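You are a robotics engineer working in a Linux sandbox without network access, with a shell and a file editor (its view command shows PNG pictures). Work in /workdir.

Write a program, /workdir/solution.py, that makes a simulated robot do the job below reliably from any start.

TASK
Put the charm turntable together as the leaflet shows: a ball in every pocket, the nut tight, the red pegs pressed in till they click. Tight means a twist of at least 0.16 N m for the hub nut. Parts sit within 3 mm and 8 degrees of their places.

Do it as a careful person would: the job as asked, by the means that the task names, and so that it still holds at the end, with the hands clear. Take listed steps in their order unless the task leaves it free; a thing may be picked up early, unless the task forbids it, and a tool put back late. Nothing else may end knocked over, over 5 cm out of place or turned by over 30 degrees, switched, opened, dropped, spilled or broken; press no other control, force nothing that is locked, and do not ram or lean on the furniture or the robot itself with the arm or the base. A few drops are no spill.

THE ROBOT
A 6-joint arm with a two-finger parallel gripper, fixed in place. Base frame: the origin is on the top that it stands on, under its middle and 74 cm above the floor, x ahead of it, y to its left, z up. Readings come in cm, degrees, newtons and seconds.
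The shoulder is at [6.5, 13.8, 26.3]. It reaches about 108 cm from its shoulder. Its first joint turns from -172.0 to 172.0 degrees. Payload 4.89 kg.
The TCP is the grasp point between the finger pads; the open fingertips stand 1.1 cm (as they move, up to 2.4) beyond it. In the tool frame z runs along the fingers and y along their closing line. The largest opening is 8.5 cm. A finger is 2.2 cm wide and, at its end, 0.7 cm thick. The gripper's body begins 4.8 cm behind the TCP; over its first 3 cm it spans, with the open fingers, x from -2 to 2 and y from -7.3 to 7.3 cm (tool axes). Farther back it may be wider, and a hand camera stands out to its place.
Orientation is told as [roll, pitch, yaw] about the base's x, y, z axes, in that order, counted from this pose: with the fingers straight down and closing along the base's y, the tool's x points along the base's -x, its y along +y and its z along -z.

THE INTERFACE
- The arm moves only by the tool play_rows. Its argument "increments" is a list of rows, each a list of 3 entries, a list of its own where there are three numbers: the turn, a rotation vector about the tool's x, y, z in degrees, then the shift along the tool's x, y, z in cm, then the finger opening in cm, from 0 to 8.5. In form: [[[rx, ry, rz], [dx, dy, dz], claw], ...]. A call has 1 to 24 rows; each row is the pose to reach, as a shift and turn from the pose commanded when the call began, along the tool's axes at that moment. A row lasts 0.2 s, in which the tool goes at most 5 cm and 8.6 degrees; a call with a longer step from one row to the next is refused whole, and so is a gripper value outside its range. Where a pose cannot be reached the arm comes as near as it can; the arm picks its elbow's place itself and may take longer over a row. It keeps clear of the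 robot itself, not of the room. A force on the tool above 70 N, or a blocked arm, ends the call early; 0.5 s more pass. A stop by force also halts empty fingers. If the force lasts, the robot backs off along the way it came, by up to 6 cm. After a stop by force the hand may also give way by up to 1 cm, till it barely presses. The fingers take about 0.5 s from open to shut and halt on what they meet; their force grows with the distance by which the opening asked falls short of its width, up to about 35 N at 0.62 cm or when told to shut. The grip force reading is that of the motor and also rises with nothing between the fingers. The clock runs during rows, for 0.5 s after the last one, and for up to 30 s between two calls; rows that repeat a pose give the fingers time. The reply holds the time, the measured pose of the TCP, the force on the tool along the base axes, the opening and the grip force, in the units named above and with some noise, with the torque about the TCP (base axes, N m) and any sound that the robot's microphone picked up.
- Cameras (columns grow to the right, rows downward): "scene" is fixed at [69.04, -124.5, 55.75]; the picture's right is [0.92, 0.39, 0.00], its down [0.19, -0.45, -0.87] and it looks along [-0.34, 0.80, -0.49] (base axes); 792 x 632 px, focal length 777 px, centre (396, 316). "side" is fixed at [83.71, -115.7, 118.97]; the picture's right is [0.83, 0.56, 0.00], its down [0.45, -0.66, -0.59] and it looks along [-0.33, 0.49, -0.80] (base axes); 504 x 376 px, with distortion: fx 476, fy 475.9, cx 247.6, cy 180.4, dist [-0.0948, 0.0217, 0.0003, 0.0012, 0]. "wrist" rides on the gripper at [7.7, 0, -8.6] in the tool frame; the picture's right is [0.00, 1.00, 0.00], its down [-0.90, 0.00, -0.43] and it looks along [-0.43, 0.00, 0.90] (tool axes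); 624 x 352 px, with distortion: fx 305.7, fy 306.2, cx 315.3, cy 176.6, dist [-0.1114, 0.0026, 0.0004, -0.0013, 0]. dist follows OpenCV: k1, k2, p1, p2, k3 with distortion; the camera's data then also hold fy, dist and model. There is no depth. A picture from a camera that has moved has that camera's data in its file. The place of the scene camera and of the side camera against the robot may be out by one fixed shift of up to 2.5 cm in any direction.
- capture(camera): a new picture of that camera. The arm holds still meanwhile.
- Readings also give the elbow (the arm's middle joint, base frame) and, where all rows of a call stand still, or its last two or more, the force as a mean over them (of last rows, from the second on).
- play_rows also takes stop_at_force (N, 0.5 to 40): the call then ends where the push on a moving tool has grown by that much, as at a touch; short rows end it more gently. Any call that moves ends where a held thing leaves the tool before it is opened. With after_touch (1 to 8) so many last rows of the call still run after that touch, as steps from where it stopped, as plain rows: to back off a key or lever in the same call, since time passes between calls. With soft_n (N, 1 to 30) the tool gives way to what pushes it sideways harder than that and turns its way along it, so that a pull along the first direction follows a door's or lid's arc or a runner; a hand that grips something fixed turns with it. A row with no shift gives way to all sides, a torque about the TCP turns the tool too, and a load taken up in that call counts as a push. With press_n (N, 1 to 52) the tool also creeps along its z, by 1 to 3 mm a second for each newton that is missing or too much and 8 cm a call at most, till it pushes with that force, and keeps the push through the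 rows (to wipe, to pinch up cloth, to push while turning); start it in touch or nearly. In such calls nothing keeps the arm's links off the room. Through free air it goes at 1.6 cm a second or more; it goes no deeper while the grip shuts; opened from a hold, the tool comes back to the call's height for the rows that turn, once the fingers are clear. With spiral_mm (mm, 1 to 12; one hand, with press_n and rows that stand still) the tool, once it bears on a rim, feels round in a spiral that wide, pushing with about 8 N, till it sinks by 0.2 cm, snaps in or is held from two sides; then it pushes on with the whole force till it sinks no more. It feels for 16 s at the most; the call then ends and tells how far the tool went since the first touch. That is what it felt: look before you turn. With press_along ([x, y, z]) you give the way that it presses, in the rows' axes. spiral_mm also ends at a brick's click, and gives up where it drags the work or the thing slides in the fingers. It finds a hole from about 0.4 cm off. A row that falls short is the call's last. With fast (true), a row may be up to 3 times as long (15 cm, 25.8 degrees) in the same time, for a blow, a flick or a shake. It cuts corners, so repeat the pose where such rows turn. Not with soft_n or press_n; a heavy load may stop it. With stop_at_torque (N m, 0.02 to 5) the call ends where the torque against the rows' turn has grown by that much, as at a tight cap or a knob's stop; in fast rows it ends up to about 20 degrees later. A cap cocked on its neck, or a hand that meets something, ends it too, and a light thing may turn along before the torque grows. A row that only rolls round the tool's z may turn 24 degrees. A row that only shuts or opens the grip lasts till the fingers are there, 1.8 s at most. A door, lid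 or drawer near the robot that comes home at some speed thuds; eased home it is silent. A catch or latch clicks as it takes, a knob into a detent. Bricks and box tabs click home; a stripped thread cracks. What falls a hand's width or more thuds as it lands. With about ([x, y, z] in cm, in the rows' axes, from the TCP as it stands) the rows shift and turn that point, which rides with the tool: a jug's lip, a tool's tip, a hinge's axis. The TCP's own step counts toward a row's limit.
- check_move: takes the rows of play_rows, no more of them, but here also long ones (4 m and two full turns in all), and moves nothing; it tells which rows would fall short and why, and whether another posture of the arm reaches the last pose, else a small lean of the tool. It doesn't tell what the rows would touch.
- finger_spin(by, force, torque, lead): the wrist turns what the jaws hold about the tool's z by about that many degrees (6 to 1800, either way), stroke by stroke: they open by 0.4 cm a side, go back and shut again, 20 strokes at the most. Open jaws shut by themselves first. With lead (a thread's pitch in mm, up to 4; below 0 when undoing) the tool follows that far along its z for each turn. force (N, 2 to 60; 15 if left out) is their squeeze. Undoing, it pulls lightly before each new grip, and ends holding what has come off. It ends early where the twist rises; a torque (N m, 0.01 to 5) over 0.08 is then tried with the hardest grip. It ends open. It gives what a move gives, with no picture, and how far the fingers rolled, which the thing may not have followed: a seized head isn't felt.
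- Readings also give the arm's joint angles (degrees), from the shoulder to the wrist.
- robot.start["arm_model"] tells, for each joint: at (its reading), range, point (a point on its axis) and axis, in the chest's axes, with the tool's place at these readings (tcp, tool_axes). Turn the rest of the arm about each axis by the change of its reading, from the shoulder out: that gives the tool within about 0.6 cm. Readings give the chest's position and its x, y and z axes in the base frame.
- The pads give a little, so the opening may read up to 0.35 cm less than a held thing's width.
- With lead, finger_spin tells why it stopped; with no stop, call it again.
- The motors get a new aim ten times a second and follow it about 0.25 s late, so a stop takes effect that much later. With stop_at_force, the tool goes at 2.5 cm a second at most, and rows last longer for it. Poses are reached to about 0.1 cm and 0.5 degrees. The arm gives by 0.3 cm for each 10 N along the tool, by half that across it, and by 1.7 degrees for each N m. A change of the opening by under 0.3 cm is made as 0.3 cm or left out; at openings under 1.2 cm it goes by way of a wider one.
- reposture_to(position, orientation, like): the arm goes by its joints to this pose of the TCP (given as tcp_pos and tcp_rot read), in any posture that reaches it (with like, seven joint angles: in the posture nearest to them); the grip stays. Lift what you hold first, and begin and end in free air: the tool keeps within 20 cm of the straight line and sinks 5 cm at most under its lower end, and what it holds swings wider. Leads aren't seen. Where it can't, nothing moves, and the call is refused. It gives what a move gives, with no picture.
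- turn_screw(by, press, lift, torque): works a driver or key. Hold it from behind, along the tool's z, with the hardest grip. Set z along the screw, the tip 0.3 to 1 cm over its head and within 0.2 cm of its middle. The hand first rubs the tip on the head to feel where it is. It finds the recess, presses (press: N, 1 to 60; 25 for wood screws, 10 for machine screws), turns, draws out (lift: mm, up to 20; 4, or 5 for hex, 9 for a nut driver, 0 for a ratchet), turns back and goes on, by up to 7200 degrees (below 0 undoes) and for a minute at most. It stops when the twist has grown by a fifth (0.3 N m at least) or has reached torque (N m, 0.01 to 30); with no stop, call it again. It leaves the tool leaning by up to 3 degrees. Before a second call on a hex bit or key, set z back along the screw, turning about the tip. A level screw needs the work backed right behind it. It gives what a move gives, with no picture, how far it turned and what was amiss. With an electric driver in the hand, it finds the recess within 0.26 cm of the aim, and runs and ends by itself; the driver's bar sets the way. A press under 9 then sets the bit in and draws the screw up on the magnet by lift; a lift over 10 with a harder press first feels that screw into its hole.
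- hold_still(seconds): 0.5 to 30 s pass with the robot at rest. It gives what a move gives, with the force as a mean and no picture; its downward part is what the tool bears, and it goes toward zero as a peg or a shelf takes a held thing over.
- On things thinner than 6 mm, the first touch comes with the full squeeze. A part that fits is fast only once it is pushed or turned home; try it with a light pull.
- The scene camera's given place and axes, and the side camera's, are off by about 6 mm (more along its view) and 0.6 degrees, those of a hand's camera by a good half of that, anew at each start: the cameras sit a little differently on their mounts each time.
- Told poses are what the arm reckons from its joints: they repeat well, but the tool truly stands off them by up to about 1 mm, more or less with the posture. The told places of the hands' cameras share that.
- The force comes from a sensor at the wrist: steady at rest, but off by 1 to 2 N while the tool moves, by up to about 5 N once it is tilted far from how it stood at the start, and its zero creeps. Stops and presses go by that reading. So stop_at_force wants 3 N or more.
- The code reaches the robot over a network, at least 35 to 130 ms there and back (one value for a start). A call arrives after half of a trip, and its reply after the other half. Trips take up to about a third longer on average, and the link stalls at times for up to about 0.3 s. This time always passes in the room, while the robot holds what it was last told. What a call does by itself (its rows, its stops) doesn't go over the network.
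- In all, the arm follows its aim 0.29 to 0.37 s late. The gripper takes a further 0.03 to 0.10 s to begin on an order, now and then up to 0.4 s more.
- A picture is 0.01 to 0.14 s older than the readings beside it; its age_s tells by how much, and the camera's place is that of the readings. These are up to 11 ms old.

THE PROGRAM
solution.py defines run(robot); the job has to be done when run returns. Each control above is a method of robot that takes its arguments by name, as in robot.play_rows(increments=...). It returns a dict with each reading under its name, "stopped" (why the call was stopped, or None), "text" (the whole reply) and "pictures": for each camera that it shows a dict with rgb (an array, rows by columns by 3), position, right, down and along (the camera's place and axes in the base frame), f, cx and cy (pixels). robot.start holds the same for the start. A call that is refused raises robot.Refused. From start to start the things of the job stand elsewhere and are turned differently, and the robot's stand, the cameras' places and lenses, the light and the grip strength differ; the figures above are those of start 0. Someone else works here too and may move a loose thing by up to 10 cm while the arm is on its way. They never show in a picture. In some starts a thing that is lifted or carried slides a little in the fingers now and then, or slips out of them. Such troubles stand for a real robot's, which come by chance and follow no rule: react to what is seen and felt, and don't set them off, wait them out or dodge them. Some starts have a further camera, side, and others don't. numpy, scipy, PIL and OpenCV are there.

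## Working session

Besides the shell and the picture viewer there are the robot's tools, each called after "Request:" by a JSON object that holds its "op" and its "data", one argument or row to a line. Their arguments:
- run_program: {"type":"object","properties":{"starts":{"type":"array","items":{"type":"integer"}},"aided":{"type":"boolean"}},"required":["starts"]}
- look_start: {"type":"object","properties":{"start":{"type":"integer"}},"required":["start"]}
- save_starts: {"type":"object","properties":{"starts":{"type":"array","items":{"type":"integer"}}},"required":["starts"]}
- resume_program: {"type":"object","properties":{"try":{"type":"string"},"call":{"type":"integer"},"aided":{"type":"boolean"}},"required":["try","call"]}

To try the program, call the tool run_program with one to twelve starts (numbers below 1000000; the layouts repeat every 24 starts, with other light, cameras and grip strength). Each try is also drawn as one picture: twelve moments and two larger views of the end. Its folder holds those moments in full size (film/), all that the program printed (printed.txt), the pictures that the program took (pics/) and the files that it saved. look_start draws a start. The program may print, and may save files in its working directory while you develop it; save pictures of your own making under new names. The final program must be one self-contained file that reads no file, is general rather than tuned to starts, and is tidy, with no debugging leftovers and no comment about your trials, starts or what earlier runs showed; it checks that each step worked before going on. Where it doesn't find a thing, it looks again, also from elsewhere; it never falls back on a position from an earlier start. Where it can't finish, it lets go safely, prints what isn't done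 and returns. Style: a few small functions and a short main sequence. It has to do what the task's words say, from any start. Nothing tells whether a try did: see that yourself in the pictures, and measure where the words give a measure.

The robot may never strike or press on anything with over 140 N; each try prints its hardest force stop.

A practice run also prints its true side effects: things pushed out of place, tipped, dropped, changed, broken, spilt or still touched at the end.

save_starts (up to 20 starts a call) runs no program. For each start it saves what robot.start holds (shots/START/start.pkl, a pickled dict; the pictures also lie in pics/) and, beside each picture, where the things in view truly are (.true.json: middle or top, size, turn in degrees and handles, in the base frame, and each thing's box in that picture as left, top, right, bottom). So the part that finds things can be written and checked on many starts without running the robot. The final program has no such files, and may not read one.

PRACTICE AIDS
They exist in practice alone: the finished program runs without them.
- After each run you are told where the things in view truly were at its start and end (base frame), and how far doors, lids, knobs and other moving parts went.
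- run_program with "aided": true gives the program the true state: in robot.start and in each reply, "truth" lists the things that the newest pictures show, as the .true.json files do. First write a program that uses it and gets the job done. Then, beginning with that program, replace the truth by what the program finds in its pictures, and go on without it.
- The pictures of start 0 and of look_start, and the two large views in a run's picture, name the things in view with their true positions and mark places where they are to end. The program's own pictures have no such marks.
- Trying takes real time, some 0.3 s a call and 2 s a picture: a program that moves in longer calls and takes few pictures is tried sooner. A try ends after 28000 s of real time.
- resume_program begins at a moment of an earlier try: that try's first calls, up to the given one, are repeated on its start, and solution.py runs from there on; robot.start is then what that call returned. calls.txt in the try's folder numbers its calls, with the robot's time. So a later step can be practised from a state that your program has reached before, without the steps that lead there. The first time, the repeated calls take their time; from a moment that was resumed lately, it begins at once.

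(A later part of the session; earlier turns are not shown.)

```bash
cd /workdir && sed -n 1100,1268p solution.py
```

```text
        raise Trouble("the ball does not go into its pocket")
    arm.let_go(0.7)
    return False


def start_nut(arm, bench):
    """Carry the nut to the stud and turn it into the thread."""
    lift(arm)
    bring(arm, bench.axis + 10.0 * UP, 70)
    slide_on(arm, THREAD)
    start = arm.tool
    arm.play([start @ Pose(np.zeros(3), turn(7.0 * k * UP)) for k in range(1, 22)], press_n=5)


def fit_nut(arm, bench, part):
    """A nut that is tight above the washer has crossed its thread, and is undone for another try."""
    pose = locate(arm, bench, NUT)
    grasp(arm, NUT, pose, bench.grasp_pose(NUT, pose))
    if apart(pose.pos, bench.axis) > 0.5:
        start_nut(arm, bench)
    tight = any(arm.screw(1800) for _ in range(4))
    if tight and arm.load_height > NUT.seat + 0.25:
        arm.screw(-720)
        arm.grip(NUT.width + 1.3)
        tight = False
    arm.rise(CARRY, 2.0)
    if not tight:
        raise Slipped("the hub nut is not tight on the washer")
    bench.confirm(NUT)
    return True


def probes(place, count):
    """Points at which to try a hole that is seen at a place, the likeliest first."""
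    rings = [(0, [0]), (0.18, [0, 180, 60, 240, 120, 300]), (0.34, range(0, 360, 30))]
    return [radius * radial(heading(place) + angle) for radius, angles in rings for angle in angles][:count]


def stand_up(arm, bench, pose):
    """Lay a fallen peg out in the open. From there, take it slantwise by its pin and stand it in its block."""
    spot = bench.clearing()
    if apart(pose.pos, spot.pos) > 3 or pose.rot[:, 0] @ spot.rot[:, 0] < 0.9:
        return lay_out(arm, bench, FALLEN, pose)
    bench.hints[HOLE] = [at_height(bench.origins[PEG], HOLE.rest)]
    _, hole = bench.find(HOLE)
    _, pose = bench.find(FALLEN)
    slant = turn([0, 50, 0]) @ FINGERS_DOWN
    grasp(arm, PEG, pose @ TOPPLED, pose @ Pose([2.15, 0, 0.1] + slant @ [1.1, 0, -fingertip_reach(0)], slant))
    lift(arm)
    arm.travel(presenting(arm.hold, hole.pos + UP, 0))
    measure_hold(arm)
    for offset in probes(hole.pos, 19):
        arm.move(presenting(arm.hold, hole.pos + offset + 0.4 * UP, 0), 0.5)
        if arm.lower(1.4, 3, 0.1) and arm.load_height < HOLE.rest - 0.35:
            arm.let_go()
            bench.hints[FALLEN] = []
            bench.hints[PEG].append(at_height(hole.pos, PEG.rest))
            return
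    raise Trouble("the fallen peg does not go into its block")


def press_home(arm):
    """Push the peg down till it clicks, or is felt to stand on the socket's rim. Tells whether it clicked."""
    arm.lower(1.2, 4, 0.1)
    heights = []
    while "snap" not in arm.reply["text"] and len(heights) < 12:
        arm.move(arm.tool.raised(-0.3), 0.1)
        heights.append(arm.tool.pos[2])
        if arm.reply["contact_force"][2] > (18 if heights[0] - heights[-1] < 0.1 and len(heights) > 1 else 48):
            break
    clicked = "snap" in arm.reply["text"]
    arm.move(arm.tool.raised(0.04 * arm.reply["contact_force"][2]), 0.2)
    return clicked


def plug_in(arm, bench, socket):
    """Press the peg into a socket, which is measured in the same picture as the peg."""
    twist = tangential(socket, bench.axis)
    arm.move(Pose(bench.axis + 14 * radial(bearing(arm.tool.pos - bench.axis)) + CARRY * UP, arm.tool.rot), 2.5)
    for offset in probes(socket, 7):
        arm.travel(presenting(arm.hold, socket + 1.7 * UP, twist))
        seen = sightings(measure_hold(arm), SOCKET, socket, 2.5)
        socket = seen[0].pos if seen else bench.hole_near(PLATTER, socket)
        arm.travel(presenting(arm.hold, socket + offset + 0.4 * UP, twist))
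        arm.settle(presenting(arm.hold, socket + offset + 0.4 * UP, twist))
        if press_home(arm):
            bench.clicks += 1
            return arm.let_go()
    raise Trouble("the peg did not click")


def press_again(arm, bench, sockets):
    """A peg has come into a socket without a click, so press them all."""
    for socket in sockets:
        pose = Pose(at_height(socket, 5.3))
        grasp(arm, PEG, pose, bench.grasp_pose(PEG, pose, tangential(socket, bench.axis)))
        press_home(arm)
        arm.let_go()
    bench.clicks = len(sockets)


def fit_peg(arm, bench, part):
    if bench.hints.get(FALLEN) and (pose := bench.follow_hints(FALLEN)):
        stand_up(arm, bench, pose)
        return False
    empty, filled = bench.holes(PLATTER)
    if len(filled) > bench.clicks:
        press_again(arm, bench, filled)
    elif not empty:
        return True
    elif (found := bench.find(PEG, FALLEN))[0] is PEG:
        take(arm, bench, *found)
        plug_in(arm, bench, empty[0])
    return False


# In the leaflet's order: the step, its part, and how many pieces of work it may come to.
STEPS = [(get_ready, FOOT, 1), (fit_ring, RING, 3), (fit_on_spindle, CAGE, 1), (fit_ball, BALL, 8),
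         (fit_on_spindle, PLATTER, 1), (fit_on_spindle, WASHER, 1), (fit_nut, NUT, 1), (fit_peg, PEG, 16)]


def recover(arm, bench, part, trouble):
    """Free the hand, note where a lost part is likely to lie, and see whether the turntable has moved."""
    if isinstance(trouble, Slipped):
        lost = FALLEN if part is PEG else part
        bench.hints.setdefault(lost, []).insert(0, at_height(arm.tool.pos, 0))
    if arm.load:
        put_back(arm)
    arm.rise(CARRY, 2.0)
    if part is not FOOT:
        with suppress(Trouble):   # a dropped part may hide it
            bench.measure_axis()


def complete(arm, bench, step, part, rounds):
    """Repeat a step until it is seen to be done. Tells whether it is."""
    pending = None
    for _ in range(rounds + 9):
        try:
            if pending:
                recover(arm, bench, part, pending)
            pending = None
            if step(arm, bench, part):
                return True
        except (Trouble, arm.robot.Refused) as trouble:
            print(f"{part.name}: {trouble}")
            pending = trouble
            if isinstance(trouble, Missing):
                break
    return False


def stand_clear(arm):
    try:
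        if arm.load:
            put_back(arm)
        arm.rise(HIGH)
    except (Trouble, arm.robot.Refused) as trouble:
        print(f"standing clear: {trouble}")


def run(robot):
    arm = Arm(robot)
    bench = Bench(arm)
    for k, (step, part, rounds) in enumerate(STEPS):
        if not complete(arm, bench, step, part, rounds):
            print("Not done:", ", ".join(part.name for _, part, _ in STEPS[max(k, 1):]))
            break
    stand_clear(arm)
```

```bash
cd /workdir && ls runs/055_start495/pics | tail -130 | tr '\n' ' '; echo; sed -n 330,640p runs/055_start495/calls.txt | awk '{printf "%s:%s ", $1, substr($4,1,4)}'
```

```text
321_wrist.json 321_wrist.png 323_wrist.json 323_wrist.png 326_wrist.json 326_wrist.png 329_wrist.json 329_wrist.png 340_wrist.json 340_wrist.png 347_wrist.json 347_wrist.png 349_wrist.json 349_wrist.png 352_wrist.json 352_wrist.png 355_wrist.json 355_wrist.png 363_wrist.json 363_wrist.png 372_wrist.json 372_wrist.png 374_wrist.json 374_wrist.png 377_wrist.json 377_wrist.png 385_wrist.json 385_wrist.png 399_wrist.json 399_wrist.png 401_wrist.json 401_wrist.png 403_wrist.json 403_wrist.png 407_wrist.json 407_wrist.png 416_wrist.json 416_wrist.png 433_wrist.json 433_wrist.png 450_wrist.json 450_wrist.png 463_wrist.json 463_wrist.png 472_wrist.json 472_wrist.png 482_wrist.json 482_wrist.png 493_wrist.json 493_wrist.png 512_wrist.json 512_wrist.png 514_wrist.json 514_wrist.png 518_wrist.json 518_wrist.png 520_wrist.json 520_wrist.png 522_wrist.json 522_wrist.png 525_wrist.json 525_wrist.png 533_wrist.json 533_wrist.png 535_wrist.json 535_wrist.png 538_wrist.json 538_wrist.png 540_wrist.json 540_wrist.png 544_wrist.json 544_wrist.png 547_wrist.json 547_wrist.png 550_wrist.json 550_wrist.png 553_wrist.json 553_wrist.png 556_wrist.json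 556_wrist.png 561_wrist.json 561_wrist.png 564_wrist.json 564_wrist.png 567_wrist.json 567_wrist.png 571_wrist.json 571_wrist.png 574_wrist.json 574_wrist.png 576_wrist.json 576_wrist.png 579_wrist.json 579_wrist.png 584_wrist.json 584_wrist.png 586_wrist.json 586_wrist.png 588_wrist.json 588_wrist.png 591_wrist.json 591_wrist.png 600_wrist.json 600_wrist.png 613_wrist.json 613_wrist.png 615_wrist.json 615_wrist.png 618_wrist.json 618_wrist.png 627_wrist.json 627_wrist.png 640_wrist.json 640_wrist.png 643_wrist.json 643_wrist.png 646_wrist.json 646_wrist.png 655_wrist.json 655_wrist.png 670_wrist.json 670_wrist.png 672_wrist.json 672_wrist.png 675_wrist.json 675_wrist.png 685_wrist.json 685_wrist.png 697_wrist.json 697_wrist.png 
330:capt 331:play 332:play 333:capt 334:play 335:play 336:play 337:play 338:play 339:play 340:play 341:capt 342:play 343:play 344:play 345:play 346:play 347:fing 348:fing 349:fing 350:play 351:play 352:capt 353:play 354:capt 355:play 356:capt 357:play 358:play 359:capt 360:play 361:play 362:play 363:play 364:play 365:play 366:play 367:play 368:capt 369:play 370:play 371:play 372:play 373:play 374:play 375:play 376:play 377:play 378:play 379:play 380:play 381:play 382:play 383:play 384:capt 385:play 386:play 387:play 388:play 389:play 390:play 391:play 392:play 393:play 394:play 395:play 396:play 397:play 398:play 399:play 400:play 401:capt 402:play 403:play 404:play 405:play 406:play 407:play 408:play 409:play 410:play 411:play 412:play 413:capt 414:play 415:play 416:play 417:play 418:play 419:play 420:play 421:play 422:capt 423:play 424:play 425:play 426:play 427:play 428:play 429:play 430:play 431:play 432:capt 433:play 434:play 435:play 436:play 437:play 438:play 439:play 440:play 441:play 442:capt 443:play 444:play 445:play 446:play 447:play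 448:play 449:play 450:play 451:play 452:play 453:play 454:play 455:play 456:play 457:play 458:play 459:play 460:play 461:capt 462:play 463:capt 464:play 465:play 466:capt 467:play 468:capt 469:play 470:capt 471:play 472:play 473:capt 474:play 475:play 476:play 477:play 478:play 479:play 480:play 481:capt 482:play 483:capt 484:play 485:play 486:capt 487:play 488:capt 489:play 490:play 491:capt 492:play 493:play 494:capt 495:play 496:play 497:capt 498:play 499:play 500:capt 501:play 502:play 503:capt 504:play 505:play 506:play 507:capt 508:play 509:play 510:capt 511:play 512:play 513:capt 514:play 515:play 516:play 517:capt 518:play 519:capt 520:play 521:capt 522:play 523:play 524:capt 525:play 526:play 527:play 528:play 529:capt 530:play 531:capt 532:play 533:capt 534:play 535:play 536:capt 537:play 538:play 539:play 540:play 541:play 542:play 543:play 544:play 545:capt 546:play 547:play 548:play 549:play 550:play 551:play 552:play 553:play 554:play 555:play 556:play 557:capt 558:play 559:capt 560:play 561:play 562:capt 563:play 564:play 565:play 566:play 567:play 568:play 569:play 570:play 571:capt 572:play 573:play 574:play 575:play 576:play 577:play 578:play 579:play 580:play 581:play 582:play 583:play 584:capt 585:play 586:capt 587:play 588:play 589:capt 590:play 591:play 592:play 593:play 594:play 595:play 596:play 597:play 598:capt 599:play 600:play 601:play 602:play 603:play 604:play 605:play 606:play 607:play 608:play 609:play 610:play 611:play 612:play 613:capt 614:play 615:capt 616:play 617:play 618:capt 619:play 620:play 621:play 622:play 623:play 624:play 625:play 626:play 627:capt 628:play 629:play 630:play 631:play 632:play 633:play 634:play 635:play 636:play 637:play 638:play 639:capt 640:play 
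```

```bash
cd /workdir && python3 - <<'E'
import cv2, numpy as np
ids=[403,407,416,433,450,463,472,482,493,512,514,518,522,525,533,540,550,564,579,600]
ims=[]
for i in ids:
    im=cv2.imread(f'runs/055_start495/pics/{i:03d}_wrist.png')
    im=cv2.resize(im,(468,264))
    cv2.putText(im,str(i),(5,22),0,0.8,(0,0,255),2)
    ims.append(im)
cv2.imwrite('dev/m495.png',np.vstack([np.hstack(ims[k:k+4]) for k in range(0,20,4)]))
E
```

```text
(no output)
```

View /workdir/dev/m495.png

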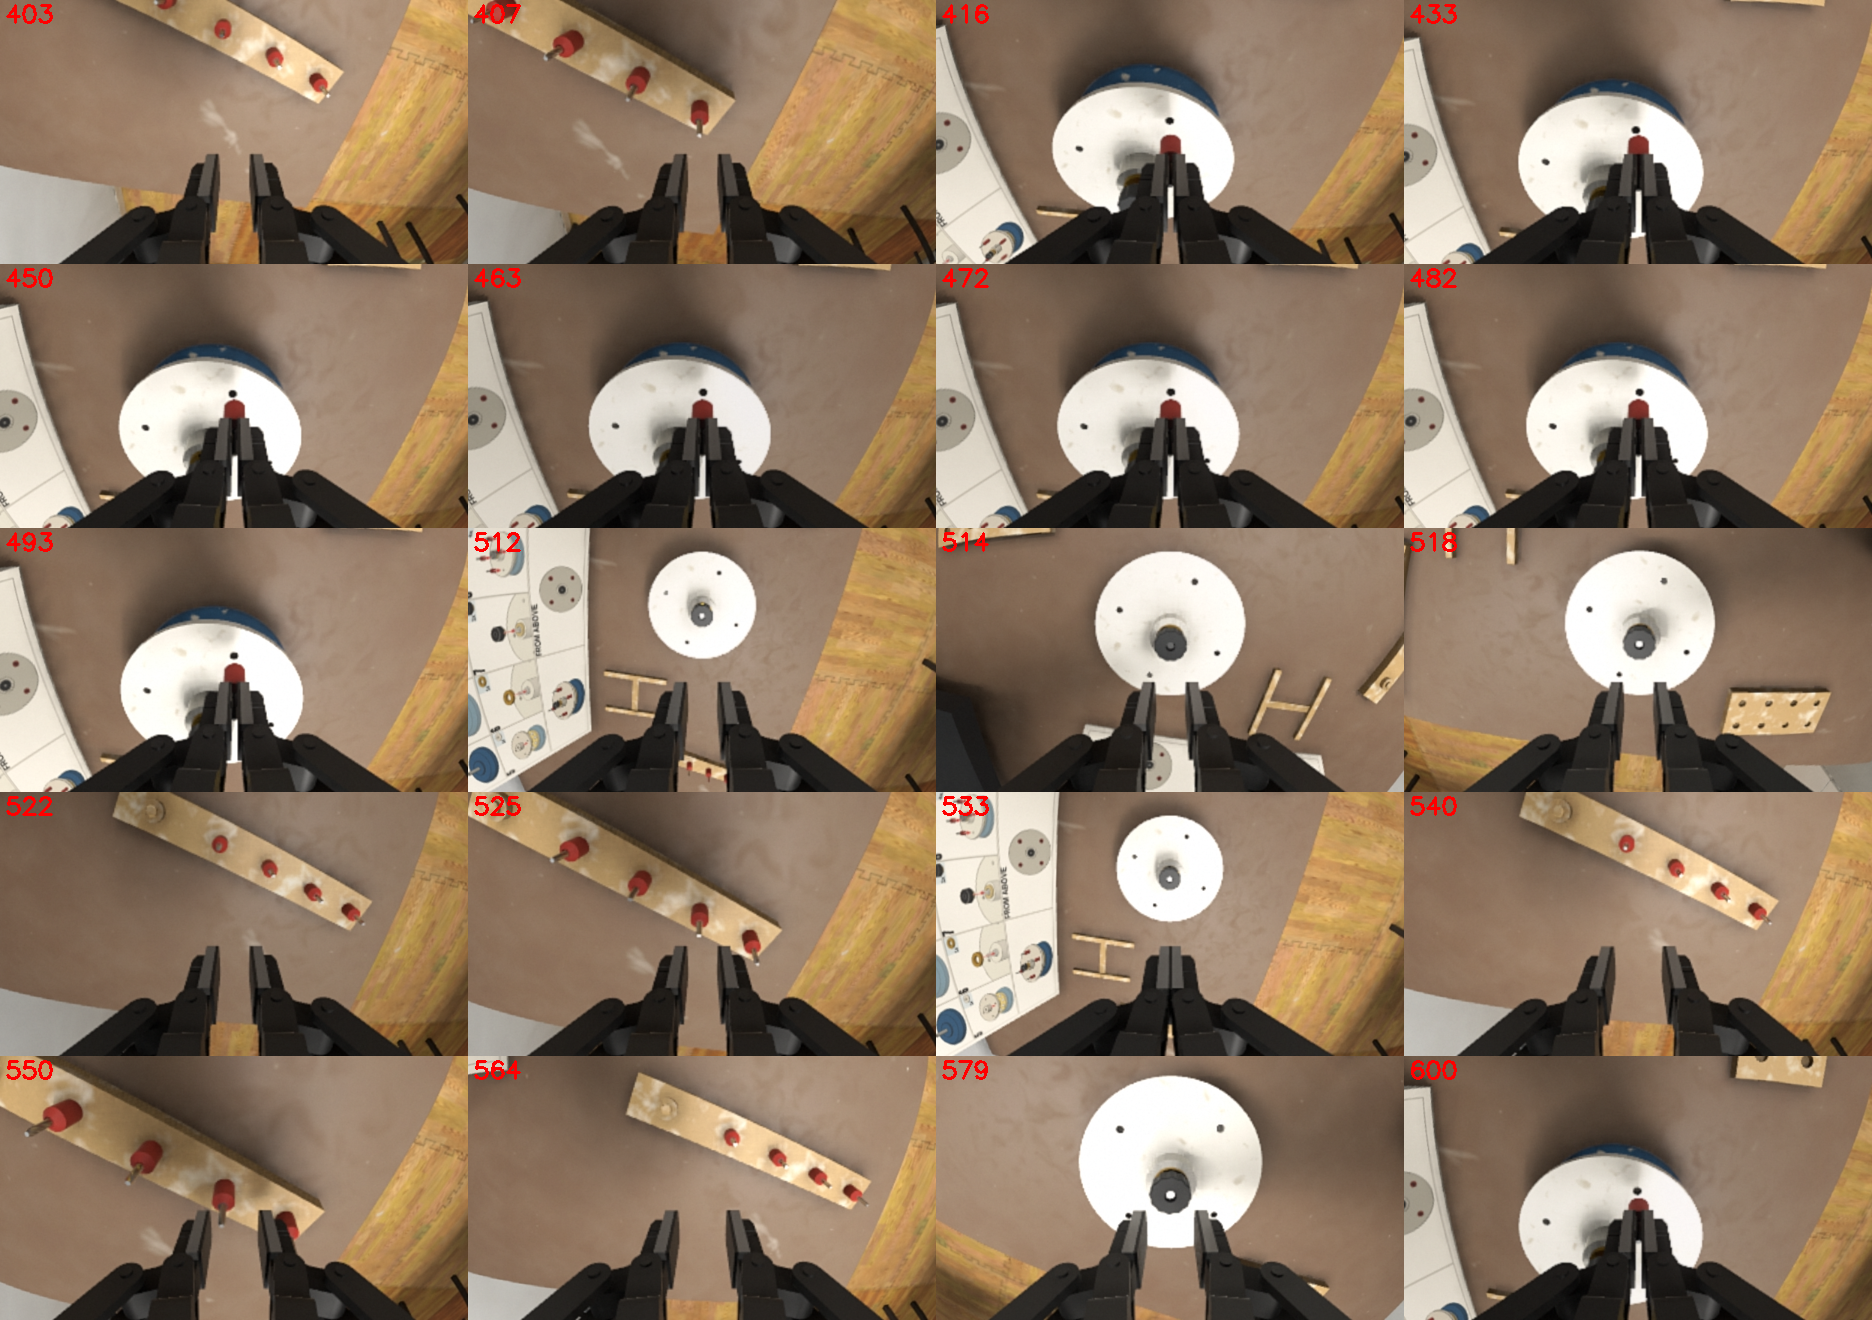

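```bash
cd /workdir && cmp solution.py runs/055_start495/solution.py && cmp solution.py runs/054_start480/solution.py && echo "same file in both runs"; python3 -m py_compile solution.py && echo compiles; grep -nE "open\(|imread|imwrite|pickle|np\.load|truth|json|TODO|debug|\bstart [0-9]|trial" solution.py; grep -n "^import\|^from" solution.py; grep -n "print(" solution.py; for s in runs/054_start* runs/055_start*; do [ -s $s/printed.txt ] && { echo "== $s"; cat $s/printed.txt; }; done; grep -n "def screw" -A14 solution.py
```

```text
same file in both runs
compiles
321:        trial = pose @ Pose(np.zeros(3), turn(angle * UP))
322:        inside, outside = (view.project(trial.place(part.holes[:, None] + k * ring)) for k in (0.5, 1.6))
324:        best.append((depth[view.shows(inside).all(1)].sum(), angle, trial))
7:from collections import defaultdict
8:from contextlib import suppress
9:from dataclasses import dataclass, field, replace
10:from itertools import cycle, islice
12:import cv2
13:import numpy as np
14:from scipy.ndimage import gaussian_filter1d, map_coordinates, maximum_filter
15:from scipy.optimize import least_squares
16:from scipy.spatial.transform import Rotation
1245:            print(f"{part.name}: {trouble}")
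1258:        print(f"standing clear: {trouble}")
1266:            print("Not done:", ", ".join(part.name for _, part, _ in STEPS[max(k, 1):]))
== runs/054_start480
race ring: the race ring is not in the fingers
ball cage: the fingers did not close on the ball cage
== runs/054_start486
race ring: the race ring is not in the fingers
== runs/054_start491
peg: the peg has slid in the fingers
== runs/054_start500
peg: the peg is not in the fingers
== runs/055_start493
hub nut: the hub nut has slid in the fingers
== runs/055_start495
peg: the peg did not click
peg: the peg is not in the fingers
== runs/055_start499
ball cage: the fingers did not close on the ball cage
== runs/055_start503
hub nut: the hub nut has slid in the fingers
600:    def screw(self, degrees):
601-        """Spin the nut on, or with more torque off. Tells whether the twist rose to that torque."""
602-        self.load = None
603-        lead, torque = (PITCH, TORQUE) if degrees > 0 else (-PITCH, 2 * TORQUE)
604-        self.note(self.robot.finger_spin(by=degrees, lead=lead, torque=torque))
605-        self.opening = self.width
606-        return "rose to the torque" in self.reply["text"]
607-
608-    def grip(self, opening):
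609-        self.opening = opening
610-        self.play([self.tool] * 3)
611-
612-    def let_go(self, gap=1.3):
613-        self.move(self.tool.raised(0.1), 0.5)
614-        self.load = None
```

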